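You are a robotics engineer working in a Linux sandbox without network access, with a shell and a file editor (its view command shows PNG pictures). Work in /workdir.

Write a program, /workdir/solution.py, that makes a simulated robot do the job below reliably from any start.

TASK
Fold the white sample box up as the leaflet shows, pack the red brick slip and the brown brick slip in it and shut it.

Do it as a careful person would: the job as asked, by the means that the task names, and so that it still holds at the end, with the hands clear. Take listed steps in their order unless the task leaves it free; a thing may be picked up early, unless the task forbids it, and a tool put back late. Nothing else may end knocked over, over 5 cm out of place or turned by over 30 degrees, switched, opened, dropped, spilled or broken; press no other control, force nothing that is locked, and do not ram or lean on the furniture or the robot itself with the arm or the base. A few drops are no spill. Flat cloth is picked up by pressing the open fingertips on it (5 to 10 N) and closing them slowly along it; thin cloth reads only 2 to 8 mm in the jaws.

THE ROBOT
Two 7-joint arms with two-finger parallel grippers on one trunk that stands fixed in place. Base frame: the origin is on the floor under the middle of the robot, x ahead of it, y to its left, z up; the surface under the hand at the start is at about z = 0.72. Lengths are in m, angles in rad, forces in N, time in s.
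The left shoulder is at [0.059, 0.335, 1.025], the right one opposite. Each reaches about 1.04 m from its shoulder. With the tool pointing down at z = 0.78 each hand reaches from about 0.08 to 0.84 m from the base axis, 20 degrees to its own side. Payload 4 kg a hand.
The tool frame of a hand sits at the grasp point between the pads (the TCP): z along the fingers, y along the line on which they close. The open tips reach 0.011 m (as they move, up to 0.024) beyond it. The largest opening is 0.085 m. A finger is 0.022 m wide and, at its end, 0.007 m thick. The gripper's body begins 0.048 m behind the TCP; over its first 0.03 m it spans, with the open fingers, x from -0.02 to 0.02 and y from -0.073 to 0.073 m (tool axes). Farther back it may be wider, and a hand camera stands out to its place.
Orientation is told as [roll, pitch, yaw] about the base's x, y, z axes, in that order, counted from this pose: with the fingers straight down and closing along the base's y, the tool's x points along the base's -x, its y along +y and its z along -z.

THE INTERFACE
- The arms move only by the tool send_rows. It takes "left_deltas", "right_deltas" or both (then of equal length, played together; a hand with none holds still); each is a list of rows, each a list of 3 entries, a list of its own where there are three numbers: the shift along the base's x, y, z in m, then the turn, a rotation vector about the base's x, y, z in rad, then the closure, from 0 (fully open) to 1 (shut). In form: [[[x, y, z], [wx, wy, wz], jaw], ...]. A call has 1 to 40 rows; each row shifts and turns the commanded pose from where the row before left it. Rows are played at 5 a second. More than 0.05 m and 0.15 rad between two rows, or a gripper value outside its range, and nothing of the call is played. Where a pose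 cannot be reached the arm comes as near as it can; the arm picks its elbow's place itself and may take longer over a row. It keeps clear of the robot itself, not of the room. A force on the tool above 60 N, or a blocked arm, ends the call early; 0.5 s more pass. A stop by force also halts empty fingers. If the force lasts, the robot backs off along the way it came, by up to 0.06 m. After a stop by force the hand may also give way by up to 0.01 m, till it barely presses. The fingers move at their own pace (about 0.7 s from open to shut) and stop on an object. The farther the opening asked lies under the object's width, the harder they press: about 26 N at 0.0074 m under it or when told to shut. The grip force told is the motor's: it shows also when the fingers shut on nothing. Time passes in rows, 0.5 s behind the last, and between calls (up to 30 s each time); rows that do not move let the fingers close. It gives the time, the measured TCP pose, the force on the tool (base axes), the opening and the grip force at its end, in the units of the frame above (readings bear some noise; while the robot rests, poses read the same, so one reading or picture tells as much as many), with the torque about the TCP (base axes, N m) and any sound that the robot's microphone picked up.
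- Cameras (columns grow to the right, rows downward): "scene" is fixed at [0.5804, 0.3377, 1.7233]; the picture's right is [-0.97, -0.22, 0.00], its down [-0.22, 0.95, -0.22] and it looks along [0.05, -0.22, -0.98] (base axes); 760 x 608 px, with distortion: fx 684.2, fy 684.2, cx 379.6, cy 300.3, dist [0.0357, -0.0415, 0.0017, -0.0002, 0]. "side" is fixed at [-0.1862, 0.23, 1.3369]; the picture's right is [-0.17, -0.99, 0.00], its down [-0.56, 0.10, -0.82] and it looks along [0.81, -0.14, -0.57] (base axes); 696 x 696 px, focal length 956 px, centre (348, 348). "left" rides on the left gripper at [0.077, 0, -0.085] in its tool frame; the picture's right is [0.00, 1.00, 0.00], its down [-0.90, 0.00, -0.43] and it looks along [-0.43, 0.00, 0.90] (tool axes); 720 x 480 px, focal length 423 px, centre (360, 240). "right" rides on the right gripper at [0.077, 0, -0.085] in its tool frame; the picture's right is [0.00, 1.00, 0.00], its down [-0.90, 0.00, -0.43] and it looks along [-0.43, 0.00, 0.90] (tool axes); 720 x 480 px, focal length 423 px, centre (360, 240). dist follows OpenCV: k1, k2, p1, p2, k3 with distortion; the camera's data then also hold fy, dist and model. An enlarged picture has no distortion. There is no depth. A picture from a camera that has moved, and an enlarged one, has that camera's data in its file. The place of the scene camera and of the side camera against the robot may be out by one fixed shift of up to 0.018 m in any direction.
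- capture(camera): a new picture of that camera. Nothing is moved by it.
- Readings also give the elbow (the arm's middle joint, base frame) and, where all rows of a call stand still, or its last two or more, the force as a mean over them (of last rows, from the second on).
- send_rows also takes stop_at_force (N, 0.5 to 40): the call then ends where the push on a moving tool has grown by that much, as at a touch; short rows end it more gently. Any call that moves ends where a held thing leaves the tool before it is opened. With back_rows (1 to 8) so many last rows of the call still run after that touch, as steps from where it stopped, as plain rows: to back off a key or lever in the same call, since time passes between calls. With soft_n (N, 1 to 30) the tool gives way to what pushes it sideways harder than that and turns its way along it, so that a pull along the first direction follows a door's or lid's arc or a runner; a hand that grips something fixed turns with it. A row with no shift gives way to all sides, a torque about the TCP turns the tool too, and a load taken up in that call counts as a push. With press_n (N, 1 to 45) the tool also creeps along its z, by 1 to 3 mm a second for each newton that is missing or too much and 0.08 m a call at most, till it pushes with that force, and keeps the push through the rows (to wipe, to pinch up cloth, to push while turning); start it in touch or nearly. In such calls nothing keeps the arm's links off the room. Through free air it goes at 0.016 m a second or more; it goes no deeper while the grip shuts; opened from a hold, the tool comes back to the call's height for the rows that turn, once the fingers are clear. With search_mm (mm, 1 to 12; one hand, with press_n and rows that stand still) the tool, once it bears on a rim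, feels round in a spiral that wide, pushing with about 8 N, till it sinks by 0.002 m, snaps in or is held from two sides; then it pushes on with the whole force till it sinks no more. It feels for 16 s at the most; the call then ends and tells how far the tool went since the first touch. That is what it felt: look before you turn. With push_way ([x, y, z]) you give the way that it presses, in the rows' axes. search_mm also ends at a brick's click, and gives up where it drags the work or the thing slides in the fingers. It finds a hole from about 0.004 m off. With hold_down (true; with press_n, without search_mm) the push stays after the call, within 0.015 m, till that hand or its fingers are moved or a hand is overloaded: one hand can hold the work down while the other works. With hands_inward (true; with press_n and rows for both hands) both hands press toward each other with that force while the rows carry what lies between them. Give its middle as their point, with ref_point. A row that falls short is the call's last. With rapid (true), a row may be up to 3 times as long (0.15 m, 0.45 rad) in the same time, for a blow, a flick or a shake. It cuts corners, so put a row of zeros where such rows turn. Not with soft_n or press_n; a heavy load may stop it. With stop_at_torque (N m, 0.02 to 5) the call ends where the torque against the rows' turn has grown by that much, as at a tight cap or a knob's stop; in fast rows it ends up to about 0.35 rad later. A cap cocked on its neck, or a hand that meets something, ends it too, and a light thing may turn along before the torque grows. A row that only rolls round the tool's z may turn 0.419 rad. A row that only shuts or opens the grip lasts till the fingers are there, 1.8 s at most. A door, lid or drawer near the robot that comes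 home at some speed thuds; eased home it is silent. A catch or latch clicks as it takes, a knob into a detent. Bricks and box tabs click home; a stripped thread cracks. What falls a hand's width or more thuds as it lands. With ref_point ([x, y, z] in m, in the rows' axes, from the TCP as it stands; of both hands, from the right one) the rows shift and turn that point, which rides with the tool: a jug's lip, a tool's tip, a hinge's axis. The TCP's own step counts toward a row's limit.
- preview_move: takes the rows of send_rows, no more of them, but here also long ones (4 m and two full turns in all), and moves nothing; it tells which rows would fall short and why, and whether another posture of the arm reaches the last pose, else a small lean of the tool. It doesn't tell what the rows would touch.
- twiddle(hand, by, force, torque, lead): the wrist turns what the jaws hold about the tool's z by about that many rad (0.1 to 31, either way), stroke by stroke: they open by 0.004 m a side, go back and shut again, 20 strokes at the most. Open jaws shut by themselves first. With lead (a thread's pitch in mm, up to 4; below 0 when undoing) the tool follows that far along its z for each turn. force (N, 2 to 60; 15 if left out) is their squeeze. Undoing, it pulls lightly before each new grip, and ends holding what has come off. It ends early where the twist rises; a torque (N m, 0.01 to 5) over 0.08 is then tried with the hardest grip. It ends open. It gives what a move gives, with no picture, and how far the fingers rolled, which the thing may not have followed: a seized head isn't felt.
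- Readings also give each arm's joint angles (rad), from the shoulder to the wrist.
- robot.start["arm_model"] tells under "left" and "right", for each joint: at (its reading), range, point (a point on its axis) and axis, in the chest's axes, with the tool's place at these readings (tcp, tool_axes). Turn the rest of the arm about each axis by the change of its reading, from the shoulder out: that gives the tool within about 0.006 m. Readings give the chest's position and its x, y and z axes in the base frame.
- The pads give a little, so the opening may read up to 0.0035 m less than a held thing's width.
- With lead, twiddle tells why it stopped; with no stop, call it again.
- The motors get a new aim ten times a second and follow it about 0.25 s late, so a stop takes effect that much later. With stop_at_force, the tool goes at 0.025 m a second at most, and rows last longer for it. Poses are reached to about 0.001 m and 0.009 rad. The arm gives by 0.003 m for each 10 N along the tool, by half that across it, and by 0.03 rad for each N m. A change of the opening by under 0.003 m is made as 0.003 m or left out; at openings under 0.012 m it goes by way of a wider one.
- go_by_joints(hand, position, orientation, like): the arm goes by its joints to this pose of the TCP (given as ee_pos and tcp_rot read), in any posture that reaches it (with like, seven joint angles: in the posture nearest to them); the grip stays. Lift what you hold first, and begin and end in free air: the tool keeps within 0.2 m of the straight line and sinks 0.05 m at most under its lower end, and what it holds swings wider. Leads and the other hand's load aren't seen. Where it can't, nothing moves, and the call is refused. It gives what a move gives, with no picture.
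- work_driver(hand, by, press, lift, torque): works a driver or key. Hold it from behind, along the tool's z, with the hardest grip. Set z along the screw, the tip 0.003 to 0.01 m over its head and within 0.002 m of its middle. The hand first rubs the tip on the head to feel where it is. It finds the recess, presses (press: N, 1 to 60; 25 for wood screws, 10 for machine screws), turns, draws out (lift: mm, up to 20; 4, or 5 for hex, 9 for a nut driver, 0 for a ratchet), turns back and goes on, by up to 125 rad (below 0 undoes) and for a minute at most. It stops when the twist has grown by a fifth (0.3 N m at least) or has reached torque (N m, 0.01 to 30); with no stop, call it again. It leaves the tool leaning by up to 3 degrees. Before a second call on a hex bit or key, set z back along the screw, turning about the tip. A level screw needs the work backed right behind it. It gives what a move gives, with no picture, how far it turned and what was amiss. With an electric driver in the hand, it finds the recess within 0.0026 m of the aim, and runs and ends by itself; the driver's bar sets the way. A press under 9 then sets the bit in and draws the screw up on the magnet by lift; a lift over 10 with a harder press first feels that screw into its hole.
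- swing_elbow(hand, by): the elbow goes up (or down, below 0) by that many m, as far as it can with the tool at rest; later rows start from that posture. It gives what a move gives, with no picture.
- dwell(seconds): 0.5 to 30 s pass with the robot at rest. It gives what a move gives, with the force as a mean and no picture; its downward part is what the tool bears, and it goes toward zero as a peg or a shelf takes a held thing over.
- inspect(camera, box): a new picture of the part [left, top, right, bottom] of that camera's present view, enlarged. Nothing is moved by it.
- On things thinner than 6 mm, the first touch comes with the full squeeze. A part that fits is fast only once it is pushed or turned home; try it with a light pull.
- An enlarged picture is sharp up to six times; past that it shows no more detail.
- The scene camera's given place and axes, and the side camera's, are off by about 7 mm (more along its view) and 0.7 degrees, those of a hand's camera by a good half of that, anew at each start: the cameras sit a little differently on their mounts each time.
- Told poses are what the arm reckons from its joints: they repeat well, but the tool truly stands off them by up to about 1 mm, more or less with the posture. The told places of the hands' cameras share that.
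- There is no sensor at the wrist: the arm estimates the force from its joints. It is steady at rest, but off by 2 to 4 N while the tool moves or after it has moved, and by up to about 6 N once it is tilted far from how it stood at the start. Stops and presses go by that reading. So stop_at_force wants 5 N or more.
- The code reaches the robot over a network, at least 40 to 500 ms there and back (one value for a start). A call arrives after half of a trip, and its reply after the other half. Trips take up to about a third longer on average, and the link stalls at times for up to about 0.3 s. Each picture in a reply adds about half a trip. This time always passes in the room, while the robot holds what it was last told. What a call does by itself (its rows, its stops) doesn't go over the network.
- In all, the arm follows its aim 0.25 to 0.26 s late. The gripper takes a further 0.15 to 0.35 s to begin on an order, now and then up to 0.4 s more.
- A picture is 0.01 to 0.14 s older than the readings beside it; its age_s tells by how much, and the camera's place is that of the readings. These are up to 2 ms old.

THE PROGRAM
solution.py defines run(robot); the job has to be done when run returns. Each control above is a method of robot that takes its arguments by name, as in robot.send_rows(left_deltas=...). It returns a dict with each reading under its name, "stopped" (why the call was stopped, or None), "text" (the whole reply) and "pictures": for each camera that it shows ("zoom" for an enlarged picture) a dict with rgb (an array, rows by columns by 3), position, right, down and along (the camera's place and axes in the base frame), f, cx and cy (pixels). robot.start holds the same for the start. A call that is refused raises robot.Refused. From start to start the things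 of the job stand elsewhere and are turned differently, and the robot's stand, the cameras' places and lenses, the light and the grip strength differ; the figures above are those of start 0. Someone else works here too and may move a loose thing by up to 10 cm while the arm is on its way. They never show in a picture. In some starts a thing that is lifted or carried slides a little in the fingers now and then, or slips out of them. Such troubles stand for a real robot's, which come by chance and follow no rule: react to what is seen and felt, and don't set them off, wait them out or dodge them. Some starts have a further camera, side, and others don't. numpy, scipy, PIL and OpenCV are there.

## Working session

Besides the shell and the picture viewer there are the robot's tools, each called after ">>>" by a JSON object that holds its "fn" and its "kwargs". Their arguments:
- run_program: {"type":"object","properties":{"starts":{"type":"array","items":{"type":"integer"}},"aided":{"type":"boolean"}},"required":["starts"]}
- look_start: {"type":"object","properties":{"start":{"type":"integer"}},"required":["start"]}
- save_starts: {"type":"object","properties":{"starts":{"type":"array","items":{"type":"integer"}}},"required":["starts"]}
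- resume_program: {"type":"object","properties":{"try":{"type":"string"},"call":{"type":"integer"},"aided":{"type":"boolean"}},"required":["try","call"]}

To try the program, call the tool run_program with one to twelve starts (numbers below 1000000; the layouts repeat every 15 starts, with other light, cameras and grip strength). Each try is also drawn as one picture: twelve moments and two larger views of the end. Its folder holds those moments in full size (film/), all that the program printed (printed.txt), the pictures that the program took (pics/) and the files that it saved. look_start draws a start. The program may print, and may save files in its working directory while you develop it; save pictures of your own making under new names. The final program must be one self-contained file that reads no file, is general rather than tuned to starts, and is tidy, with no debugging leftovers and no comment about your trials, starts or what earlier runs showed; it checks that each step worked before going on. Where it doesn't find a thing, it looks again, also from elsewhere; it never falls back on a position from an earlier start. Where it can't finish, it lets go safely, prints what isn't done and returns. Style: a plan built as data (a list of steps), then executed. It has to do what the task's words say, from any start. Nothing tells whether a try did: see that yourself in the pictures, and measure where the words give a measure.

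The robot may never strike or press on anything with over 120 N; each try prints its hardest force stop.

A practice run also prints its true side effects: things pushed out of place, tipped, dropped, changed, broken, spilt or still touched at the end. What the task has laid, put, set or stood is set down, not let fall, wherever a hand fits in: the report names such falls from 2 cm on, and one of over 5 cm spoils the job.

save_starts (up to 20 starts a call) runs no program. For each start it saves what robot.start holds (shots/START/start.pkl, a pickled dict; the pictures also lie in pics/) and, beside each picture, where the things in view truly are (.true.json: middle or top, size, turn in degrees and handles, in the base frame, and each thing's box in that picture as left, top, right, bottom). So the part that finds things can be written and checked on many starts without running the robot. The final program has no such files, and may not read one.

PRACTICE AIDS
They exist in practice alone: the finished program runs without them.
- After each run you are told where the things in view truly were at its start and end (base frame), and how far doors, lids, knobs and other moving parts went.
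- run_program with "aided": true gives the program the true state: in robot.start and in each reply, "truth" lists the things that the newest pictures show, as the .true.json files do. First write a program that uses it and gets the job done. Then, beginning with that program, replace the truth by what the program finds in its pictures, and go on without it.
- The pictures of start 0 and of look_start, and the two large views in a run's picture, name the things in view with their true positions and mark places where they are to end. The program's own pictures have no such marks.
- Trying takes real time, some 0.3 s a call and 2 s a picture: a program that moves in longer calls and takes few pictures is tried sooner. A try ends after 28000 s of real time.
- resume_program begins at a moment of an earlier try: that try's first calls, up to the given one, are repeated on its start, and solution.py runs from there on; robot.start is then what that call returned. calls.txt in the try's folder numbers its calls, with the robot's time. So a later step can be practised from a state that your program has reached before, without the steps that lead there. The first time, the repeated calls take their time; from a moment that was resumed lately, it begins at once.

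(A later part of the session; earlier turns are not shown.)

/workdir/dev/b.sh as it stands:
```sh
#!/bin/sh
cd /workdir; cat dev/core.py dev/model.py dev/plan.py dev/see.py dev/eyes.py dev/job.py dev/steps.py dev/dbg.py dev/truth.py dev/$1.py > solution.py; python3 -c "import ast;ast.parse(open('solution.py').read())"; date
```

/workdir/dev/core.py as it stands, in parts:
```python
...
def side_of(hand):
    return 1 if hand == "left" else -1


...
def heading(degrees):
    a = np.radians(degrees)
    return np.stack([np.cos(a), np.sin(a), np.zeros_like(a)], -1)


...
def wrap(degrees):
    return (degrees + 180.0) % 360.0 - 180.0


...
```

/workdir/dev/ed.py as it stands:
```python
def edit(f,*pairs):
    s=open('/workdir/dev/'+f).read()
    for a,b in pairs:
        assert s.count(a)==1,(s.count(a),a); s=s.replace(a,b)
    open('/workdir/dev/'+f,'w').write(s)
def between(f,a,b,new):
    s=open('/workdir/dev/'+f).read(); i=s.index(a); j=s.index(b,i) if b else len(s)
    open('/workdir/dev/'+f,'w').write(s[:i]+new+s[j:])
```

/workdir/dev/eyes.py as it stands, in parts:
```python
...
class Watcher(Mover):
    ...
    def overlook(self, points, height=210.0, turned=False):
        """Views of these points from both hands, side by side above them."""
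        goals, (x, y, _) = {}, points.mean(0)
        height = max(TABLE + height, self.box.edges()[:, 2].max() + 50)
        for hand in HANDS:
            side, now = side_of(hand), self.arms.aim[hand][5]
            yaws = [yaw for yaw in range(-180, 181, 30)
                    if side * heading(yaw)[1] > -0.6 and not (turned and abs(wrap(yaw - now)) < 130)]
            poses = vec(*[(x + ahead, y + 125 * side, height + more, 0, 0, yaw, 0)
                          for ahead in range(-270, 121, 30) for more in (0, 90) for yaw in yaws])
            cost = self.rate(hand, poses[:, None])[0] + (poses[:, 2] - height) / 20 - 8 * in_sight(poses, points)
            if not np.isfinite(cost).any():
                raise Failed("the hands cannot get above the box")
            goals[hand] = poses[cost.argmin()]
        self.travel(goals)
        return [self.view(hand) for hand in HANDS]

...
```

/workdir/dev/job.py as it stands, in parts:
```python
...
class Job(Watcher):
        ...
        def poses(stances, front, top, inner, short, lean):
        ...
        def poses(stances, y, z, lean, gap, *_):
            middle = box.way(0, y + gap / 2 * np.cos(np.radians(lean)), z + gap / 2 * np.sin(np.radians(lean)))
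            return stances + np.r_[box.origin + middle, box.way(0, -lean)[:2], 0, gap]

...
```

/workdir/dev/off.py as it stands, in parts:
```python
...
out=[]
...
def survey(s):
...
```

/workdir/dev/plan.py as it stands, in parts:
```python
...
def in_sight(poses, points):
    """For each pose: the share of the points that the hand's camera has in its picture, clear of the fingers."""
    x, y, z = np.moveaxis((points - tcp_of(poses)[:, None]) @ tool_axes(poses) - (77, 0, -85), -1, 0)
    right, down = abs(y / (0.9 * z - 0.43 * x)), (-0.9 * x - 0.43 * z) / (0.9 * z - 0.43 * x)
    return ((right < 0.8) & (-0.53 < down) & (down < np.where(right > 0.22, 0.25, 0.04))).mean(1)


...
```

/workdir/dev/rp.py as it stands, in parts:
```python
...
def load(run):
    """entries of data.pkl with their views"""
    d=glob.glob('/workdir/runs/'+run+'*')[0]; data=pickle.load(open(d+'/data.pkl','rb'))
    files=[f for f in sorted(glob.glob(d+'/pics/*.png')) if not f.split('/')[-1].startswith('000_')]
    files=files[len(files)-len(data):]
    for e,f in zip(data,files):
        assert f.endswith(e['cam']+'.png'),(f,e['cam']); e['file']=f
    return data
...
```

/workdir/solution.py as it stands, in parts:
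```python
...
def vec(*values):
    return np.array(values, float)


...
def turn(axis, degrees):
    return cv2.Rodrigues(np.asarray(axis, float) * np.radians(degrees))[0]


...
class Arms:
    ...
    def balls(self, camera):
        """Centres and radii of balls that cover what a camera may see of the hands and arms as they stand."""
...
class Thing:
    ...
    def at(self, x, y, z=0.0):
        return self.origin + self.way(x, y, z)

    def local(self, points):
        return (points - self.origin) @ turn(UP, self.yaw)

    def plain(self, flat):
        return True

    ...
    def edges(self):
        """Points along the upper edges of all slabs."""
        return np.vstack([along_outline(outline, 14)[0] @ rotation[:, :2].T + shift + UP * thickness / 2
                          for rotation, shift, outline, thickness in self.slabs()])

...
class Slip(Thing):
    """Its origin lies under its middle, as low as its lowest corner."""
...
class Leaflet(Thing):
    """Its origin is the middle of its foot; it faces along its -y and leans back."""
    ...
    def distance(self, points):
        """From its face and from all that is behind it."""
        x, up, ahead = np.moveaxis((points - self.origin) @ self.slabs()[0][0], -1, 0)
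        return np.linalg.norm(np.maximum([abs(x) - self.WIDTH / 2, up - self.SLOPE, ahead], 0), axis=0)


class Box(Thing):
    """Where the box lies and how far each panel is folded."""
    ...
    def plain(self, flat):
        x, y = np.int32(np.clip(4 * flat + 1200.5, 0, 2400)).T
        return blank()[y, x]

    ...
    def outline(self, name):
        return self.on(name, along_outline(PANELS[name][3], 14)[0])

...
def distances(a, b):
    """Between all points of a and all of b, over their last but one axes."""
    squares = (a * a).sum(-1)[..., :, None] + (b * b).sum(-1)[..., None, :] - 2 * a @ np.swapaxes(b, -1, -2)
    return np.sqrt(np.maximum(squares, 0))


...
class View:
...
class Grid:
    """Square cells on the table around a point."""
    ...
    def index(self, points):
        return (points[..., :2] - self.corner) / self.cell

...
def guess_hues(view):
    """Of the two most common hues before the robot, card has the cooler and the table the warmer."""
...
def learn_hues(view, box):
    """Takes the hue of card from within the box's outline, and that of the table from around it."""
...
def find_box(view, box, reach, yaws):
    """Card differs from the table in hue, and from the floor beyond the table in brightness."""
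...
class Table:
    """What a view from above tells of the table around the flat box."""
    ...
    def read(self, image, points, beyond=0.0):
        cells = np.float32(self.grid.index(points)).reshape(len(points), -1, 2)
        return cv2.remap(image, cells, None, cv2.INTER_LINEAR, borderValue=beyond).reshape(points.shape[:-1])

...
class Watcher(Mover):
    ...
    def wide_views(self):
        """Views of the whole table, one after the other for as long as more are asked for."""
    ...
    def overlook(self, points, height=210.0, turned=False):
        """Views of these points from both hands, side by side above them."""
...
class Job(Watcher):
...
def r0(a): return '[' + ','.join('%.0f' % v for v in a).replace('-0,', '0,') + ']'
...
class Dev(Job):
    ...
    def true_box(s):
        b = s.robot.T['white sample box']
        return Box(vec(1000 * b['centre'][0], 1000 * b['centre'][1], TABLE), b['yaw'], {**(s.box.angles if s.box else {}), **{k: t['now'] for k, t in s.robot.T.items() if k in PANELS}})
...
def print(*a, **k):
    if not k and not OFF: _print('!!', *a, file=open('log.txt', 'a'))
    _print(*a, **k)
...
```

>>> {"fn": "run_program", "kwargs": {"starts": [3080], "aided": true}}

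```text
start 3080: the program ran to its end; ended at 71 s after 32 calls; force stops 0; side effects: none; picture: runs/083_start3080/film.png
truly, at the start (base frame, m): white sample box middle [0.547, 0.174, 0.721], turned -63.0 degrees; red brick slip middle [0.359, 0.036, 0.73], turned 14.0 degrees; white sample box inside top [0.548, 0.175, 0.723], turned -63.0 degrees; brown brick slip middle [0.58, -0.096, 0.73], turned -95.0 degrees; white sample box left back ear middle [0.583, 0.306, 0.721], turned to 0.0 degrees (shut 90.0, open 0.0); white sample box left side middle [0.5, 0.264, 0.721], turned to 0.0 degrees (shut 90.0, open 0.0); white sample box left lid wing middle [0.668, 0.34, 0.721], turned to 0.0 degrees (shut 90.0, open 0.0); white sample box back wall middle [0.63, 0.217, 0.721], turned to -0.0 degrees (shut 90.0, open 0.0); white sample box lid middle [0.708, 0.258, 0.721], turned to 0.0 degrees (shut 90.0, open 0.0); white sample box left front ear middle [0.416, 0.22, 0.721], turned to 0.0 degrees (shut 90.0, open 0.0); white sample box front wall middle [0.463, 0.131, 0.721], turned to -0.0 degrees (shut 90.0, open 0.0); white sample box lid flap middle [0.783, 0.297, 0.721], turned to 0.0 degrees (shut 90.0, open 0.0); white sample box right back ear middle [0.676, 0.127, 0.721], turned to 0.0 degrees (shut 90.0, open 0.0); white sample box wall top middle [0.443, 0.12, 0.721], turned to 0.0 degrees (shut 90.0, open 0.0); white sample box right lid wing middle [0.753, 0.178, 0.721], turned to 0.0 degrees (shut 90.0, open 0.0); white sample box right side middle [0.593, 0.084, 0.721], turned to 0.0 degrees (shut 90.0, open 0.0)
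truly, at the end (base frame, m): white sample box middle [0.547, 0.174, 0.721], turned -63.0 degrees; red brick slip middle [0.359, 0.036, 0.73], turned 14.0 degrees; white sample box inside top [0.548, 0.175, 0.723], turned -63.0 degrees; brown brick slip middle [0.58, -0.096, 0.73], turned -95.0 degrees; white sample box right front ear middle [0.509, 0.041, 0.721], turned to 0.0 degrees (shut 90.0, open 0.0); white sample box left lid wing middle [0.668, 0.34, 0.721], turned to 0.0 degrees (shut 90.0, open 0.0); white sample box right side middle [0.593, 0.084, 0.721], turned to 0.0 degrees (shut 90.0, open 0.0); white sample box left back ear middle [0.583, 0.306, 0.721], turned to 0.0 degrees (shut 90.0, open 0.0); white sample box lid middle [0.708, 0.258, 0.721], turned to 0.0 degrees (shut 90.0, open 0.0); white sample box back wall middle [0.63, 0.217, 0.721], turned to -0.0 degrees (shut 90.0, open 0.0); white sample box front wall middle [0.463, 0.131, 0.721], turned to -0.0 degrees (shut 90.0, open 0.0); white sample box wall top middle [0.443, 0.12, 0.721], turned to 0.0 degrees (shut 90.0, open 0.0); white sample box inner wall middle [0.423, 0.11, 0.721], turned to 0.0 degrees (shut 90.0, open 0.0); white sample box right back ear middle [0.676, 0.127, 0.721], turned to 0.0 degrees (shut 90.0, open 0.0); white sample box left side middle [0.5, 0.264, 0.721], turned to 0.0 degrees (shut 90.0, open 0.0); white sample box lid flap middle [0.783, 0.297, 0.721], turned to 0.0 degrees (shut 90.0, open 0.0)
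truly, parts that move: white sample box left back ear turns from 90 (shut) to 0 (open) degrees: 0 at the start, 0 to 0 on the way, 0 at the end; white sample box left side turns from 90 (shut) to 0 (open) degrees: 0 at the start, 0 to 0 on the way, 0 at the end; white sample box left lid wing turns from 90 (shut) to 0 (open) degrees: 0 at the start, 0 to 0 on the way, 0 at the end; white sample box back wall turns from 90 (shut) to 0 (open) degrees: -0 at the start, -0 to -0 on the way, -0 at the end; white sample box lid turns from 90 (shut) to 0 (open) degrees: 0 at the start, 0 to 0 on the way, 0 at the end; white sample box left front ear turns from 90 (shut) to 0 (open) degrees: 0 at the start, 0 to 0 on the way, 0 at the end; white sample box front wall turns from 90 (shut) to 0 (open) degrees: -0 at the start, -0 to -0 on the way, -0 at the end; white sample box lid flap turns from 90 (shut) to 0 (open) degrees: 0 at the start, 0 to 0 on the way, 0 at the end
:
  File "solution.py", line 2005, in traced
    try: action(*a)
         ~~~~~~^^^^
  File "solution.py", line 2000, in survey
    _survey(s); s.report('SURVEY'); log('  cams', *[k + r1(c.error) for k, c in s.cameras.items()])
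    ~~~~~~~^^^
  File "solution.py", line 1098, in survey
    views += self.overlook(border, 190, turned=True)
             ~~~~~~~~~~~~~^^^^^^^^^^^^^^^^^^^^^^^^^^
  File "solution.py", line 1073, in overlook
    cost = self.rate(hand, poses[:, None])[0] + (poses[:, 2] - height) / 20 - 8 * in_sight(poses, points)
           ~~~~~~~~~^^^^^^^^^^^^^^^^^^^^^^
  File "solution.py", line 903, in rate
    balls, ease = posture(hand, poses)
                  ~~~~~~~^^^^^^^^^^^^^
  File "solution.py", line 454, in posture
    axes, tcp = tool_axes(poses), tcp_of(poses)
                                  ~~~~~~^^^^^^^
  File "solution.py", line 84, in tcp_of
    return pose[..., :3] - tool_axes(pose)[..., 2] * finger_length(pose[..., 6:7])
                           ~~~~~~~~~~~~~~~~~~~~~~~~^~~~~~~~~~~~~~~~~~~~~~~~~~~~~~~
ValueError: operands could not be broadcast together with shapes (0,3) (0,0) 

find the things: operands could not be broadcast together with shapes (0,3) (0,0) 
UNEXPECTED Traceback (most recent call last):
  File "solution.py", line 2005, in traced
    try: action(*a)
         ~~~~~~^^^^
  File "solution.py", line 2000, in survey
    _survey(s); s.report('SURVEY'); log('  cams', *[k + r1(c.error) for k, c in s.cameras.items()])
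    ~~~~~~~^^^
  File "solution.py", line 1098, in survey
    views += self.overlook(border, 190, turned=True)
             ~~~~~~~~~~~~~^^^^^^^^^^^^^^^^^^^^^^^^^^
  File "solution.py", line 1073, in overlook
    cost = self.rate(hand, poses[:, None])[0] + (poses[:, 2] - height) / 20 - 8 * in_sight(poses, points)
           ~~~~~~~~~^^^^^^^^^^^^^^^^^^^^^^
  File "solution.py", line 903, in rate
    balls, ease = posture(hand, poses)
                  ~~~~~~~^^^^^^^^^^^^^
  File "solution.py", line 454, in posture
    axes, tcp = tool_axes(poses), tcp_of(poses)
                                  ~~~~~~^^^^^^^
  File "solution.py", line 84, in tcp_of
    return pose[..., :3] - tool_axes(pose)[..., 2] * finger_length(pose[..., 6:7])
                           ~~~~~~~~~~~~~~~~~~~~~~~~^~~~~~~~~~~~~~~~~~~~~~~~~~~~~~~
ValueError: operands could not be broadcast together with shapes (0,3) (0,0) 

find the things: operands could not be broadcast together with shapes (0,3) (0,0) 
left: ['fold the left side up']
```

```bash
cd /workdir; python3 - <<'E'
import sys; sys.path.insert(0,'dev')
from ed import *
edit('eyes.py',("""            side, now = side_of(hand), self.arms.aim[hand][5]
            yaws = [yaw for yaw in range(-180, 181, 30)
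                    if side * heading(yaw)[1] > -0.6 and not (turned and abs(wrap(yaw - now)) < 130)]
""","""            side = side_of(hand)
            yaws = [yaw for yaw in range(-180, 181, 30) if side * heading(yaw)[1] > -0.6]
"""),("""8 * in_sight(poses, points)
            if not np""","""8 * in_sight(poses, points)
            cost += turned * np.maximum(130 - abs(wrap(poses[:, 5] - self.arms.aim[hand][5])), 0) / 4
            if not np"""))
E
dev/b.sh e2; cat dev/off.py dev/fake.py; sed -n 90,200p dev/model.py
```

```text
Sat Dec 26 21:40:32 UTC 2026
import sys,time; sys.path.insert(0,'dev'); sys.path.insert(0,'.'); from fake import Fake
import solution as S, numpy as np
S.OFF=True; V=len(sys.argv)>2
out=[]
S.log=lambda *a:out.append(' '.join(map(str,a)))
class Off(S.Dev):
    def pushing(s,h,p,f): return p
    def view(s,n): return None
    def unwind(s): pass
    def spot_slip(s,*a): return True
    def make_sure(s,c): s.doubtful.discard(c)
    def carry(s,c,g,o):
        S.Job.carry(s,c,g,o); s.slips[c]=g
    def report(s,t): pass
    def share(s,work,spots,shapes,*a,**k):
        try: return S.Dev.share(s,work,spots,shapes,*a,**k)
        except S.Failed:
            import pickle; pickle.dump((s.box,s.table,dict(s.arms.aim),work,spots,shapes,k),open('v/share_%d.pkl'%n,'wb')); raise
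    def travel(s,*a,**k):
        try: S.Job.travel(s,*a,**k)
        except S.Failed:
            out.append('  travel failed %.0f %s %s'%(s.room,{h:S.r0(np.r_[s.box.local(p[:3]),p[3:]]) for h,p in s.arms.aim.items()},{h:S.r0(np.r_[s.box.local(p[:3]),p[3:]]) for h,p in a[0].items()})); raise
        if s.room<10:
            g={**s.arms.aim}; b={h:S.posture(h,g[h]) for h in S.HANDS}
            out.append('  travel room %.0f %s; at end: between %.0f things %s ease %s'%(s.room,sys._getframe(1).f_code.co_name,S.room_between(b['left'][0],b['right'][0]),S.r0([s.room_from_things(b[h][0]) for h in S.HANDS]),S.r0([b[h][1] for h in S.HANDS])))
S.find_slip=lambda v,c,s,r:(1,s); S.lid_lies_level=lambda v,b:True; S.fit=lambda v,f,b,*a,**k:(b,100,0); S.locate=lambda v,b,w:(b,100,0); S.measure=lambda v,b,w:b
def width(s,h):
    f=sys._getframe(1).f_code.co_name
    return 50 if f in('carry','grasp') else 9 if f in('draw_near','roll_front') else 1000*s.reply[h+'_width']
S.Arms.width=width; S.Arms.raise_elbows=lambda s,h:setattr(OBJ[0],'room',sys._getframe(1).f_locals.get('room',99)); OBJ=[0]
def survey(s):
    v=S.View(s.cameras['scene'],s.robot.start['pictures']['scene'],s.arms.balls('scene')); S.guess_hues(v); t=s.true_box()
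    _,r=S.find_box(v,t,50,range(-6,7,3)); S.learn_hues(v,r); v.camera.error[3:]+=v.mount[0]@(t.origin-r.origin)
    s.box,s.table=t,S.Table(v,t); next(s.wide_views()); rim=t.edges(); s.overlook(rim,235); s.overlook(rim,190,True); s.overlook(rim,60)
    import glob,pickle
    for f in sorted(glob.glob('runs/*_start*/survey.pkl'))[::-1]:
        if int(f.split('start')[1].split('/')[0])%15==n%15 and int(f[5:8])>=59:
            T=pickle.load(open(f,'rb'))['table']; s.table.inside,s.table.clear=T['inside'],T['clear']; s.table.leaflet=S.Leaflet(T['leaflet']['origin'],T['leaflet']['yaw']); break
    for c in('red','brown'):
        b=s.robot.T.get(c+' brick slip',dict(centre=(.47,-.2),yaw=80)); s.slips[c]=S.Slip((1000*b['centre'][0],1000*b['centre'][1],720),b['yaw'])
    out.append('  leaf %s %.0f left %.0f'%(S.r0(t.local(s.table.leaflet.origin)[:2]),S.wrap(s.table.leaflet.yaw-t.yaw+90),s.table.read(s.table.inside,t.at(-100,0)[None])[0]+100))
S.Job.survey=survey; S.TRIES=1
S.print=lambda *a:out.append('!! '+' '.join(map(str,a)))
for n in eval(sys.argv[1]):
    t=time.time(); f=Fake(n); out.clear(); J=OBJ[0]=Off(f); left=S.execute(J,[])
    for st in S.PLAN:
        if S.execute_steps(J,[st]):
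            out.append('!! not done '+st[0])
            J.box.angles.update({k:85 for k in st[3]})
    print(n,'cpu %.0f robot %.0f'%(time.time()-t,f.r['time_s']),'end',S.r0([*J.box.at(0,182)[:2],J.box.yaw]))
    for l in out:
        if V or l.startswith(('!!','  leaf','  travel','  choose make','  choose XX')): print(l)
# offline stand-in for the robot: kinematics only, for trying the planner
import pickle, json, glob, numpy as np
from scipy.spatial.transform import Rotation
class Fake:
    hold=0
    class Refused(Exception): pass
    def __init__(s,n):
        s.start=pickle.load(open('/workdir/shots/%d/start.pkl'%n,'rb')); T=[]
        for f in glob.glob('/workdir/shots/%d/pics/*.true.json'%n): t=json.load(open(f)); T+=t if isinstance(t,list) else t['things']
        s.start['truth']=T; s.r={k:v for k,v in s.start.items() if k!='pictures'}; s.r['stopped']=None; s.r['text']='click, click'
    def capture(s,**k): return s.start
    def send_rows(s,**k):
        s.r=dict(s.r)
        for h in('left','right'):
            for d,w,j in k.get(h+'_deltas',[]):
                s.r[h+'_width']=max(0.085*(1-j),s.hold); assert np.linalg.norm(d)<=0.05 and np.linalg.norm(w)<=0.15,(d,w)
                s.r[h+'_ee_pos']=(np.array(s.r[h+'_ee_pos'])+d).tolist()
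                s.r[h+'_tcp_rot']=(Rotation.from_rotvec(w)*Rotation.from_euler('xyz',s.r[h+'_tcp_rot'])).as_euler('xyz').tolist()
        s.r['time_s']+=0.8+0.2*max(len(k.get(h+'_deltas',[])) for h in('left','right'))
        return s.r
    def folded(self, angles):
        return type(self)(self.origin, self.yaw, {**self.angles, **angles})

    def moved(self, x, y, yaw=0.0):
        thing = copy.copy(self)
        thing.origin, thing.yaw = self.origin + (x, y, 0), self.yaw + yaw
        return thing

    def way(self, x, y, z=0.0):
        return turn(UP, self.yaw) @ vec(x, y, z)

    def at(self, x, y, z=0.0):
        return self.origin + self.way(x, y, z)

    def local(self, points):
        return (points - self.origin) @ turn(UP, self.yaw)

    def plain(self, flat):
        return True

    def solids(self):
        """The corners of each slab."""
        return [np.array([(x, y, z) for x, y in outline for z in (-thickness / 2, thickness / 2)]) @ rotation.T + shift
                for rotation, shift, outline, thickness in self.slabs()]

    def edges(self):
        """Points along the upper edges of all slabs."""
        return np.vstack([along_outline(outline, 14)[0] @ rotation[:, :2].T + shift + UP * thickness / 2
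                          for rotation, shift, outline, thickness in self.slabs()])

    def standing(self):
        points = self.edges()
        return points[points[:, 2] > TABLE + 9.5]


class Slip(Thing):
    """Its origin lies under its middle, as low as its lowest corner."""
    LENGTH, WIDTH, HEIGHT = 92.0, 50.0, 20.0
    JOINTS = ("pitch", "roll")

    def slabs(self):
        rotation = turn(UP, self.yaw) @ turn((0, 1, 0), self.angles["pitch"]) @ turn((1, 0, 0), self.angles["roll"])
        middle = self.origin + UP * (abs(rotation[2]) @ (self.LENGTH, self.WIDTH, self.HEIGHT)) / 2
        outline = symmetric([(self.LENGTH / 2, -self.WIDTH / 2), (self.LENGTH / 2, self.WIDTH / 2)])
        return [(rotation, middle, outline, self.HEIGHT)]

    def face(self):
        """The way that its upper face looks."""
        normal = self.slabs()[0][0][:, 2]
        return normal * np.copysign(1, normal[2])


class Leaflet(Thing):
    """Its origin is the middle of its foot; it faces along its -y and leans back."""
    WIDTH, SLOPE, LEAN = 420.0, 293.0, 25.0

    def slabs(self):
        rotation = turn(UP, self.yaw) @ turn((1, 0, 0), 90 - self.LEAN)
        return [(rotation, self.origin, symmetric([(self.WIDTH / 2, 0), (self.WIDTH / 2, self.SLOPE)]), 1.0)]

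    def distance(self, points):
        """From its face and from all that is behind it."""
        x, up, ahead = np.moveaxis((points - self.origin) @ self.slabs()[0][0], -1, 0)
        return np.linalg.norm(np.maximum([abs(x) - self.WIDTH / 2, up - self.SLOPE, ahead], 0), axis=0)


class Box(Thing):
    """Where the box lies and how far each panel is folded."""
    JOINTS = tuple(PANELS)

    def plain(self, flat):
        x, y = np.int32(np.clip(4 * flat + 1200.5, 0, 2400)).T
        return blank()[y, x]

    @staticmethod
    def family(names):
        """The numbers of these panels and of all that hang on them."""
        names = set(names)
        for name, (parent, *_) in PANELS.items():
            names |= {name} if parent in names else set()
        return [i for i, name in enumerate(PANELS) if name in names]

    def frames(self):
        """For each panel the rotation and shift that take its flat points (z = 0 in mid-card) into the room."""
        frames = {"floor": (turn(UP, self.yaw), self.origin + UP * CARD / 2)}
        for name, (parent, out, distance, _) in PANELS.items():
            if parent:
                rotation, shift = frames[parent]
                hinge, fold = vec(*out, 0) * distance, turn((out[1], -out[0], 0), self.angles[name])
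                frames[name] = rotation @ fold, shift + rotation @ (hinge - fold @ hinge)
        return frames

    def on(self, name, points, height=0.0):
        rotation, shift = self.frames()[name]
        return np.asarray(points, float) @ rotation[:, :2].T + rotation[:, 2] * height + shift

    def outline(self, name):
        return self.on(name, along_outline(PANELS[name][3], 14)[0])

    def slabs(self):
        return [(*frame, PANELS[name][3], CARD) for name, frame in self.frames().items()]
```

```bash
cd /workdir; python3 - <<'E'
s=open('dev/off.py').read()
i=s.index("def survey(s):"); j=s.index("S.Job.survey=survey")
new='''def survey(s):
    import glob,pickle,cv2
    R=np.random.default_rng(seed); t=s.true_box()
    for f in sorted(glob.glob('runs/*_start*/survey.pkl'))[::-1]:
        if int(f.split('start')[1].split('/')[0])%15==n%15 and int(f[5:8])>=59: T=pickle.load(open(f,'rb'))['table']; break
    else:
        v=S.View(s.cameras['scene'],s.robot.start['pictures']['scene'],s.arms.balls('scene')); S.guess_hues(v)
        _,r=S.find_box(v,t,50,range(-6,7,3)); S.learn_hues(v,r); v.camera.error[3:]+=v.mount[0]@(t.origin-r.origin)
        tb=S.Table(v,t); T=dict(inside=tb.inside,clear=tb.clear,leaflet=vars(tb.leaflet))
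    yaw=np.clip(t.yaw+R.uniform(-22,22),-104,-12); d=yaw-t.yaw; o=S.vec(R.uniform(535,630),R.uniform(10,185),720); M=S.turn(S.UP,d)
    go=lambda p:o+M@(p-t.origin)
    s.box=S.Box(o,yaw); s.table=tb=S.Table.__new__(S.Table); tb.grid=g=S.Grid(S.vec(600,50),600,3)
    src=np.float32(g.index((g.points-o)@M+t.origin))
    tb.inside,tb.clear=(cv2.remap(np.float32(T[k]),src,None,cv2.INTER_LINEAR,borderValue=0) for k in('inside','clear'))
    tb.leaflet=S.Leaflet(go(T['leaflet']['origin']),T['leaflet']['yaw']+d)
    next(s.wide_views()); rim=np.vstack([s.box.outline(k) for k in S.PANELS if k not in('floor','lid')]); s.overlook(rim,235); s.overlook(rim,190,True); s.overlook(rim,60)
    for c in('red','brown'):
        b=s.robot.T.get(c+' brick slip',dict(centre=(.47,-.2),yaw=80))
        for k in range(300):
            sl=S.Slip(go(S.vec(1000*b['centre'][0],1000*b['centre'][1],720))+S.vec(*R.uniform(-25-k/5,25+k/5,2),0),R.uniform(-180,180)); e=sl.edges()
            if tb.read(tb.inside,e).min()>8 and tb.leaflet.distance(e).min()>30 and S.distances(e[:,:2],np.vstack([s.box.edges()]+[x.edges() for x in s.slips.values()])[:,:2]).min()>18 and not s.box.plain(s.box.local(sl.origin)[:2]): break
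        s.slips[c]=sl
    out.append('  leaf box%s %s %.0f left %.0f slips %s'%(S.r0([*o[:2],yaw]),S.r0(s.box.local(tb.leaflet.origin)[:2]),S.wrap(tb.leaflet.yaw-yaw+90),tb.read(tb.inside,s.box.at(-100,0)[None])[0]+100,[S.r0(x.origin[:2]) for x in s.slips.values()]))
'''
s=s[:i]+new+s[j:]
s=s.replace("for n in eval(sys.argv[1]):\n","for seed in eval(sys.argv[1]):\n    n=seed%15\n").replace("print(n,'cpu","print(seed,'cpu").replace("S.TRIES=1","S.TRIES=2").replace("share_%d.pkl'%n","share_%d.pkl'%seed").replace("print(l)","print(l,flush=True)")
s=s.replace("import solution as S","import soldev as S")
open('dev/fuzz.py','w').write(s)
E
cp solution.py dev/soldev.py; export OMP_NUM_THREADS=1; (timeout 560 python3 dev/fuzz.py "range(0,200,2)" > v/fz0.txt 2>&1 &) ; timeout 560 python3 dev/fuzz.py "range(1,200,2)" > v/fz1.txt 2>&1; cat v/fz0.txt v/fz1.txt | cut -c1-220
```

```text
0 cpu 10 robot 387 end [560,113,-37]
  leaf box[561,17,-27] [244,56] -17 left 201 slips ['[310,-90]', '[512,-237]']
2 cpu 10 robot 389 end [564,113,-83]
  leaf box[563,152,-83] [269,62] 30 left 224 slips ['[327,17]', '[445,-54]']
4 cpu 9 robot 407 end [570,211,-29]
  leaf box[584,181,-34] [155,195] 4 left 153 slips ['[425,36]', '[624,-41]']
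6 cpu 9 robot 411 end [557,158,-55]
  leaf box[568,75,-40] [180,90] -4 left 250 slips ['[295,72]', '[457,-137]']
8 cpu 9 robot 422 end [587,54,-41]
  leaf box[629,66,-76] [209,183] 9 left 151 slips ['[432,-38]', '[518,-191]']
10 cpu 10 robot 390 end [551,159,-32]
  leaf box[555,155,-47] [167,188] 29 left 176 slips ['[493,-70]', '[639,-56]']
12 cpu 9 robot 386 end [593,30,-38]
  leaf box[625,43,-53] [264,-102] 11 left 134 slips ['[391,-102]', '[473,-204]']
!! fold the right back ear in: the hands find no room
!! fold the right back ear in: the hands find no room
!! not done fold the right back ear in
14 cpu 9 robot 419 end [591,107,-37]
  leaf box[569,133,-37] [339,87] 3 left 129 slips ['[436,-37]', '[747,-69]']
16 cpu 10 robot 417 end [558,39,-63]
  leaf box[576,26,-73] [227,67] -7 left 139 slips ['[339,43]', '[364,-77]']
18 cpu 9 robot 440 end [591,89,-44]
  leaf box[603,59,-64] [164,148] 14 left 159 slips ['[380,-15]', '[564,-163]']
20 cpu 10 robot 420 end [577,20,-68]
  leaf box[579,31,-73] [168,176] 34 left 174 slips ['[371,-78]', '[546,-216]']
22 cpu 10 robot 404 end [570,110,-59]
  leaf box[554,25,-24] [228,37] -27 left 226 slips ['[348,-74]', '[485,-211]']
24 cpu 9 robot 426 end [548,169,-64]
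  leaf box[573,111,-54] [155,109] 15 left 274 slips ['[371,12]', '[449,-74]']
26 cpu 10 robot 403 end [580,76,-42]
  leaf box[557,22,-72] [173,201] 14 left 172 slips ['[362,-103]', '[509,-323]']
28 cpu 9 robot 422 end [616,166,-77]
  leaf box[619,144,-82] [230,145] 23 left 153 slips ['[408,107]', '[501,-105]']
30 cpu 10 robot 401 end [563,98,-60]
  leaf box[576,26,-45] [244,56] -17 left 201 slips ['[301,5]', '[419,-229]']
32 cpu 10 robot 388 end [570,68,-83]
  leaf box[589,76,-88] [269,62] 30 left 224 slips ['[358,-35]', '[456,-138]']
34 cpu 9 robot 418 end [613,80,-65]
  leaf box[618,52,-75] [155,195] 4 left 153 slips ['[404,34]', '[482,-132]']
36 cpu 9 robot 411 end [554,228,-56]
  leaf box[573,166,-56] [180,90] -4 left 250 slips ['[304,222]', '[416,1]']
38 cpu 9 robot 406 end [575,144,-54]
  leaf box[559,136,-69] [209,183] 9 left 151 slips ['[366,10]', '[469,-136]']
40 cpu 9 robot 399 end [580,180,-37]
  leaf box[601,175,-57] [167,188] 29 left 176 slips ['[460,-4]', '[661,-78]']
42 cpu 9 robot 402 end [557,113,-35]
  leaf box[577,160,-30] [264,-102] 11 left 134 slips ['[418,-80]', '[559,-145]']
44 cpu 10 robot 435 end [570,56,-69]
  leaf box[560,81,-69] [339,87] 3 left 129 slips ['[368,-19]', '[597,-180]']
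46 cpu 10 robot 410 end [555,70,-63]
  leaf box[542,58,-58] [227,67] -7 left 139 slips ['[313,-0]', '[367,-143]']
48 cpu 10 robot 420 end [578,119,-40]
  leaf box[592,100,-65] [164,148] 14 left 159 slips ['[373,17]', '[541,-112]']
  travel room 9 approach; at end: between 31 things [75,227] ease [-12,22]
50 cpu 9 robot 407 end [592,105,-40]
  leaf box[614,106,-50] [168,176] 34 left 174 slips ['[439,-67]', '[694,-126]']
52 cpu 9 robot 396 end [558,144,-33]
  leaf box[590,101,-13] [228,37] -27 left 226 slips ['[381,-24]', '[546,-168]']
54 cpu 10 robot 407 end [561,107,-59]
  leaf box[584,24,-59] [155,109] 15 left 274 slips ['[353,-50]', '[483,-170]']
56 cpu 9 robot 384 end [553,216,-32]
  leaf box[537,182,-62] [173,201] 14 left 172 slips ['[371,3]', '[547,-193]']
58 cpu 9 robot 408 end [628,74,-99]
  leaf box[619,53,-104] [230,145] 23 left 153 slips ['[402,136]', '[405,-122]']
60 cpu 10 robot 396 end [566,99,-61]
  leaf box[538,20,-41] [244,56] -17 left 201 slips ['[285,-17]', '[429,-201]']
62 cpu 10 robot 411 end [595,114,-68]
  leaf box[606,147,-68] [269,62] 30 left 224 slips ['[396,-42]', '[552,-72]']
  travel room 8 approach; at end: between 41 things [131,297] ease [-12,13]
64 cpu 9 robot 406 end [582,81,-28]
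  leaf box[585,21,-33] [155,195] 4 left 153 slips ['[457,-152]', '[630,-208]']
66 cpu 10 robot 413 end [564,105,-38]
  leaf box[601,23,-23] [180,90] -4 left 250 slips ['[360,-82]', '[549,-188]']
68 cpu 8 robot 424 end [569,100,-39]
  leaf box[616,128,-69] [209,183] 9 left 151 slips ['[431,2]', '[561,-126]']
70 cpu 8 robot 398 end [605,71,-62]
  leaf box[604,66,-72] [167,188] 29 left 176 slips ['[425,-109]', '[584,-210]']
72 cpu 10 robot 401 end [549,88,-32]
  leaf box[536,51,-27] [264,-102] 11 left 134 slips ['[400,-191]', '[545,-251]']
74 cpu 9 robot 419 end [585,116,-30]
  leaf box[584,128,-35] [339,87] 3 left 129 slips ['[461,-57]', '[746,-39]']
76 cpu 8 robot 423 end [600,133,-63]
  leaf box[629,129,-63] [227,67] -7 left 139 slips ['[413,77]', '[416,-47]']
78 cpu 10 robot 418 end [605,123,-39]
  leaf box[622,101,-64] [164,148] 14 left 159 slips ['[414,24]', '[581,-121]']
80 cpu 8 robot 413 end [568,111,-38]
  leaf box[537,16,-53] [168,176] 34 left 174 slips ['[382,-149]', '[625,-229]']
82 cpu 8 robot 379 end [566,113,-37]
  leaf box[616,48,-12] [228,37] -27 left 226 slips ['[421,-92]', '[564,-196]']
!! fold the right side up: the hands find no room
!! fold the right side up: the hands find no room
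!! not done fold the right side up
84 cpu 8 robot 413 end [570,177,-37]
  leaf box[621,141,-37] [155,109] 15 left 274 slips ['[463,-7]', '[591,-73]']
86 cpu 9 robot 407 end [561,153,-37]
  leaf box[552,118,-67] [173,201] 14 left 172 slips ['[379,-30]', '[537,-251]']
88 cpu 8 robot 421 end [602,102,-99]
  leaf box[602,130,-104] [230,145] 23 left 153 slips ['[392,199]', '[374,-38]']
90 cpu 8 robot 396 end [563,113,-39]
  leaf box[600,101,-39] [244,56] -17 left 201 slips ['[321,46]', '[487,-132]']
92 cpu 10 robot 407 end [572,88,-69]
  leaf box[542,71,-69] [269,62] 30 left 224 slips ['[342,-130]', '[496,-174]']
94 cpu 8 robot 414 end [605,172,-24]
  leaf box[610,136,-64] [155,195] 4 left 153 slips ['[392,69]', '[545,-71]']
96 cpu 9 robot 404 end [561,150,-32]
  leaf box[605,106,-32] [180,90] -4 left 250 slips ['[345,42]', '[523,-96]']
98 cpu 8 robot 397 end [623,63,-28]
  leaf box[616,23,-48] [209,183] 9 left 151 slips ['[485,-158]', '[621,-267]']
!! fold the right back ear in: the hands find no room
!! fold the right back ear in: the hands find no room
!! not done fold the right back ear in
100 cpu 9 robot 400 end [582,85,-37]
  leaf box[592,61,-52] [167,188] 29 left 176 slips ['[503,-137]', '[696,-184]']
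102 cpu 9 robot 408 end [560,127,-57]
  leaf box[591,154,-57] [264,-102] 11 left 134 slips ['[342,9]', '[429,-125]']
104 cpu 8 robot 419 end [598,41,-32]
  leaf box[601,48,-37] [339,87] 3 left 129 slips ['[442,-141]', '[791,-144]']
106 cpu 10 robot 410 end [570,54,-70]
  leaf box[539,31,-55] [227,67] -7 left 139 slips ['[310,-46]', '[335,-149]']
108 cpu 8 robot 428 end [574,59,-29]
  leaf box[595,31,-44] [164,148] 14 left 159 slips ['[419,-113]', '[614,-179]']
110 cpu 7 robot 400 end [588,126,-39]
  leaf box[584,135,-44] [168,176] 34 left 174 slips ['[451,-70]', '[681,-100]']
112 cpu 7 robot 409 end [589,199,-35]
  leaf box[615,150,-35] [228,37] -27 left 226 slips ['[409,77]', '[511,-48]']
114 cpu 9 robot 415 end [531,175,-57]
  leaf box[549,86,-37] [155,109] 15 left 274 slips ['[370,-47]', '[486,-137]']
116 cpu 8 robot 437 end [568,185,-61]
  leaf box[618,178,-86] [173,201] 14 left 172 slips ['[404,102]', '[465,-150]']
118 cpu 8 robot 410 end [618,82,-73]
  leaf box[624,59,-78] [230,145] 23 left 153 slips ['[420,-5]', '[513,-181]']
120 cpu 9 robot 391 end [561,128,-37]
  leaf box[540,54,-17] [244,56] -17 left 201 slips ['[315,-101]', '[518,-230]']
1 cpu 10 robot 390 end [597,46,-70]
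  leaf box[625,35,-75] [227,67] -7 left 139 slips ['[373,68]', '[381,-61]']
3 cpu 10 robot 453 end [550,182,-63]
  leaf box[557,150,-78] [164,148] 14 left 159 slips ['[343,119]', '[431,-38]']
!! crease the back wall: the hands find no room
5 cpu 10 robot 400 end [575,110,-35]
  leaf box[612,100,-50] [168,176] 34 left 174 slips ['[450,-100]', '[702,-178]']
7 cpu 8 robot 394 end [568,189,-32]
  leaf box[620,146,-12] [228,37] -27 left 226 slips ['[424,7]', '[559,-83]']
!! fold the right side up: the hands find no room
!! fold the right side up: the hands find no room
!! not done fold the right side up
9 cpu 9 robot 406 end [533,168,-56]
  leaf box[562,116,-31] [155,109] 15 left 274 slips ['[387,-43]', '[556,-115]']
11 cpu 9 robot 401 end [565,137,-63]
  leaf box[582,115,-88] [173,201] 14 left 172 slips ['[353,27]', '[397,-216]']
  travel failed 99 {'left': '[-127,-41,210,0,0,30,0]', 'right': '[121,-108,210,0,0,-60,0]'} {'left': '[326,-195,93,0,0,-19,66]', 'right': '[402,-104,290,0,0,-60,0]'}
!! pack the brown slip: the hands find no free way
13 cpu 10 robot 426 end [613,176,-76]
  leaf box[616,152,-81] [230,145] 23 left 153 slips ['[397,96]', '[509,-88]']
15 cpu 9 robot 391 end [568,81,-40]
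  leaf box[613,70,-25] [244,56] -17 left 201 slips ['[339,-56]', '[565,-210]']
17 cpu 10 robot 402 end [572,91,-63]
  leaf box[550,108,-58] [269,62] 30 left 224 slips ['[384,-138]', '[536,-130]']
19 cpu 8 robot 410 end [624,94,-42]
  leaf box[623,58,-57] [155,195] 4 left 153 slips ['[415,-36]', '[572,-144]']
21 cpu 8 robot 404 end [543,172,-30]
  leaf box[593,134,-30] [180,90] -4 left 250 slips ['[332,39]', '[522,-86]']
23 cpu 9 robot 410 end [589,53,-34]
  leaf box[596,33,-59] [209,183] 9 left 151 slips ['[428,-94]', '[546,-247]']
25 cpu 9 robot 390 end [562,89,-67]
  leaf box[535,48,-82] [167,188] 29 left 176 slips ['[341,-98]', '[511,-186]']
27 cpu 9 robot 412 end [574,58,-38]
  leaf box[565,31,-33] [264,-102] 11 left 134 slips ['[397,-192]', '[525,-253]']
29 cpu 9 robot 416 end [571,92,-67]
  leaf box[583,101,-72] [339,87] 3 left 129 slips ['[352,11]', '[618,-161]']
31 cpu 9 robot 396 end [556,143,-58]
  leaf box[541,128,-58] [227,67] -7 left 139 slips ['[295,63]', '[339,-44]']
33 cpu 10 robot 421 end [573,180,-52]
  leaf box[589,169,-62] [164,148] 14 left 159 slips ['[375,102]', '[536,-49]']
35 cpu 9 robot 422 end [574,160,-65]
  leaf box[579,174,-70] [168,176] 34 left 174 slips ['[373,81]', '[598,-83]']
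37 cpu 9 robot 418 end [567,107,-37]
  leaf box[598,22,-12] [228,37] -27 left 226 slips ['[397,-91]', '[551,-241]']
39 cpu 10 robot 411 end [567,109,-62]
  leaf box[586,34,-47] [155,109] 15 left 274 slips ['[381,-64]', '[491,-175]']
41 cpu 9 robot 417 end [581,54,-27]
  leaf box[608,32,-52] [173,201] 14 left 172 slips ['[476,-136]', '[652,-325]']
43 cpu 11 robot 419 end [561,38,-85]
  leaf box[539,14,-90] [230,145] 23 left 153 slips ['[329,24]', '[385,-203]']
45 cpu 9 robot 388 end [559,143,-35]
  leaf box[585,144,-30] [244,56] -17 left 201 slips ['[339,38]', '[517,-118]']
47 cpu 9 robot 405 end [598,56,-62]
  leaf box[607,91,-62] [269,62] 30 left 224 slips ['[409,-103]', '[562,-132]']
49 cpu 8 robot 435 end [585,115,-24]
  leaf box[591,79,-59] [155,195] 4 left 153 slips ['[398,-18]', '[531,-141]']
51 cpu 10 robot 410 end [542,158,-33]
  leaf box[564,55,-23] [180,90] -4 left 250 slips ['[305,-38]', '[562,-163]']
53 cpu 10 robot 411 end [564,62,-70]
  leaf box[603,68,-90] [209,183] 9 left 151 slips ['[385,1]', '[460,-129]']
55 cpu 9 robot 393 end [575,62,-32]
  leaf box[618,48,-52] [167,188] 29 left 176 slips ['[491,-157]', '[722,-198]']
57 cpu 10 robot 403 end [558,112,-34]
  leaf box[579,157,-34] [264,-102] 11 left 134 slips ['[414,-61]', '[551,-161]']
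59 cpu 9 robot 410 end [609,22,-43]
  leaf box[613,30,-48] [339,87] 3 left 129 slips ['[435,-138]', '[728,-164]']
!! fold the right back ear in: the hands find no room
!! fold the right back ear in: the hands find no room
!! not done fold the right back ear in
61 cpu 9 robot 424 end [585,140,-77]
  leaf box[608,127,-82] [227,67] -7 left 139 slips ['[387,179]', '[360,21]']
63 cpu 8 robot 413 end [602,59,-42]
  leaf box[629,44,-57] [164,148] 14 left 159 slips ['[428,-55]', '[618,-165]']
!! fold the right back ear in: the hands find no room
!! fold the right back ear in: the hands find no room
!! not done fold the right back ear in
65 cpu 9 robot 406 end [568,79,-73]
  leaf box[584,76,-83] [168,176] 34 left 174 slips ['[347,32]', '[512,-212]']
67 cpu 9 robot 393 end [559,180,-57]
  leaf box[547,100,-22] [228,37] -27 left 226 slips ['[336,7]', '[462,-143]']
69 cpu 9 robot 425 end [554,198,-68]
  leaf box[585,161,-43] [155,109] 15 left 274 slips ['[384,51]', '[494,-56]']
71 cpu 9 robot 392 end [569,160,-58]
  leaf box[585,143,-83] [173,201] 14 left 172 slips ['[363,69]', '[443,-176]']
73 cpu 10 robot 418 end [576,80,-92]
  leaf box[564,57,-97] [230,145] 23 left 153 slips ['[337,104]', '[357,-112]']
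75 cpu 10 robot 398 end [570,159,-56]
  leaf box[550,126,-46] [244,56] -17 left 201 slips ['[278,117]', '[418,-85]']
77 cpu 8 robot 404 end [575,81,-40]
  leaf box[587,53,-60] [269,62] 30 left 224 slips ['[409,-180]', '[581,-210]']
79 cpu 9 robot 411 end [532,210,-30]
  leaf box[542,172,-35] [155,195] 4 left 153 slips ['[378,3]', '[543,-58]']
81 cpu 9 robot 410 end [544,244,-55]
  leaf box[555,170,-45] [180,90] -4 left 250 slips ['[293,161]', '[446,-27]']
83 cpu 8 robot 405 end [579,138,-61]
  leaf box[539,120,-76] [209,183] 9 left 151 slips ['[349,26]', '[449,-129]']
85 cpu 9 robot 407 end [573,107,-72]
  leaf box[580,91,-87] [167,188] 29 left 176 slips ['[381,6]', '[496,-143]']
87 cpu 8 robot 410 end [602,45,-44]
  leaf box[609,40,-39] [264,-102] 11 left 134 slips ['[404,-174]', '[540,-273]']
89 cpu 9 robot 405 end [603,119,-39]
  leaf box[608,138,-49] [339,87] 3 left 129 slips ['[411,-11]', '[759,-73]']
!! pack the brown slip: no hand can get there
!! pack the brown slip: no hand can get there
!! not done pack the brown slip
91 cpu 9 robot 406 end [598,169,-76]
  leaf box[621,153,-86] [227,67] -7 left 139 slips ['[390,230]', '[359,105]']
93 cpu 9 robot 424 end [560,107,-24]
  leaf box[587,90,-39] [164,148] 14 left 159 slips ['[413,-61]', '[635,-103]']
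95 cpu 10 robot 420 end [582,67,-41]
  leaf box[622,50,-61] [168,176] 34 left 174 slips ['[432,-99]', '[646,-205]']
97 cpu 8 robot 406 end [553,155,-32]
  leaf box[576,101,-12] [228,37] -27 left 226 slips ['[371,-52]', '[537,-127]']
99 cpu 9 robot 399 end [551,149,-57]
  leaf box[589,100,-47] [155,109] 15 left 273 slips ['[383,-8]', '[490,-116]']
101 cpu 9 robot 406 end [567,171,-32]
  leaf box[569,147,-52] [173,201] 14 left 172 slips ['[448,-41]', '[638,-209]']
103 cpu 9 robot 395 end [566,63,-99]
  leaf box[556,42,-104] [230,145] 23 left 153 slips ['[326,110]', '[342,-119]']
105 cpu 8 robot 378 end [571,62,-42]
  leaf box[629,27,-27] [244,56] -17 left 201 slips ['[374,-97]', '[579,-241]']
!! fold the right back ear in: the hands find no room
!! fold the right back ear in: the hands find no room
!! not done fold the right back ear in
107 cpu 9 robot 391 end [577,71,-66]
  leaf box[580,98,-66] [269,62] 30 left 224 slips ['[399,-107]', '[549,-155]']
109 cpu 9 robot 417 end [605,168,-41]
  leaf box[615,141,-51] [155,195] 4 left 153 slips ['[415,65]', '[559,-88]']
111 cpu 7 robot 411 end [564,177,-57]
  leaf box[551,99,-57] [180,90] -4 left 250 slips ['[296,164]', '[387,-60]']
113 cpu 8 robot 413 end [567,57,-67]
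  leaf box[549,35,-87] [209,183] 9 left 151 slips ['[344,-34]', '[407,-168]']
115 cpu 10 robot 407 end [565,118,-38]
  leaf box[592,105,-58] [167,188] 29 left 176 slips ['[486,-106]', '[654,-146]']
117 cpu 8 robot 401 end [549,106,-30]
  leaf box[550,116,-25] [264,-102] 11 left 134 slips ['[402,-133]', '[533,-164]']
119 cpu 7 robot 415 end [598,135,-27]
  leaf box[605,153,-32] [339,87] 3 left 129 slips ['[464,-29]', '[802,-41]']
121 cpu 9 robot 421 end [551,165,-60]
  leaf box[563,154,-70] [227,67] -7 left 139 slips ['[338,158]', '[336,16]']
123 cpu 9 robot 416 end [550,114,-37]
  leaf box[540,49,-52] [164,148] 14 left 159 slips ['[339,-74]', '[546,-174]']
```

```bash
cd /workdir; pgrep -af fuzz; tail -3 solution.py | cut -c1-150; grep -c 'cpu' v/fz0.txt v/fz1.txt; cat v/fz0.txt v/fz1.txt | grep -B3 '!! not done' | grep -E 'leaf|not done' | cut -c1-160; ls v/share_*.pkl; cat dev/fuzz.py | tail -16
```

```text
    log('  tilted', colour, r0(J.box.local(s.slabs()[0][1])), r0([wrap(s.yaw - J.box.yaw), *s.angles.values()]), t and 'true %s yaw %.0f tilt %s' % (r
def run(robot):
    J = Dev(robot); print('left:', [s[0] for s in execute(J, PLAN)][:1])
v/fz0.txt:61
v/fz1.txt:62
  leaf box[625,43,-53] [264,-102] 11 left 134 slips ['[391,-102]', '[473,-204]']
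!! not done fold the right back ear in
  leaf box[616,48,-12] [228,37] -27 left 226 slips ['[421,-92]', '[564,-196]']
!! not done fold the right side up
  leaf box[616,23,-48] [209,183] 9 left 151 slips ['[485,-158]', '[621,-267]']
!! not done fold the right back ear in
  leaf box[620,146,-12] [228,37] -27 left 226 slips ['[424,7]', '[559,-83]']
!! not done fold the right side up
  leaf box[613,30,-48] [339,87] 3 left 129 slips ['[435,-138]', '[728,-164]']
!! not done fold the right back ear in
  leaf box[629,44,-57] [164,148] 14 left 159 slips ['[428,-55]', '[618,-165]']
!! not done fold the right back ear in
  leaf box[608,138,-49] [339,87] 3 left 129 slips ['[411,-11]', '[759,-73]']
!! not done pack the brown slip
  leaf box[629,27,-27] [244,56] -17 left 201 slips ['[374,-97]', '[579,-241]']
!! not done fold the right back ear in
v/share_1.pkl
v/share_105.pkl
v/share_11.pkl
v/share_12.pkl
v/share_3.pkl
v/share_59.pkl
v/share_63.pkl
v/share_7.pkl
v/share_82.pkl
v/share_98.pkl
            sl=S.Slip(go(S.vec(1000*b['centre'][0],1000*b['centre'][1],720))+S.vec(*R.uniform(-25-k/5,25+k/5,2),0),R.uniform(-180,180)); e=sl.edges()
            if tb.read(tb.inside,e).min()>8 and tb.leaflet.distance(e).min()>30 and S.distances(e[:,:2],np.vstack([s.box.edges()]+[x.edges() for x in s.slips.values()])[:,:2]).min()>18 and not s.box.plain(s.box.local(sl.origin)[:2]): break
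        s.slips[c]=sl
    out.append('  leaf box%s %s %.0f left %.0f slips %s'%(S.r0([*o[:2],yaw]),S.r0(s.box.local(tb.leaflet.origin)[:2]),S.wrap(tb.leaflet.yaw-yaw+90),tb.read(tb.inside,s.box.at(-100,0)[None])[0]+100,[S.r0(x.origin[:2]) for x in s.slips.values()]))
S.Job.survey=survey; S.TRIES=2
S.print=lambda *a:out.append('!! '+' '.join(map(str,a)))
for seed in eval(sys.argv[1]):
    n=seed%15
    t=time.time(); f=Fake(n); out.clear(); J=OBJ[0]=Off(f); left=S.execute(J,[])
    for st in S.PLAN:
        if S.execute_steps(J,[st]):
            out.append('!! not done '+st[0])
            J.box.angles.update({k:85 for k in st[3]})
    print(seed,'cpu %.0f robot %.0f'%(time.time()-t,f.r['time_s']),'end',S.r0([*J.box.at(0,182)[:2],J.box.yaw]))
    for l in out:
        if V or l.startswith(('!!','  leaf','  travel','  choose make','  choose XX')): print(l,flush=True)
```

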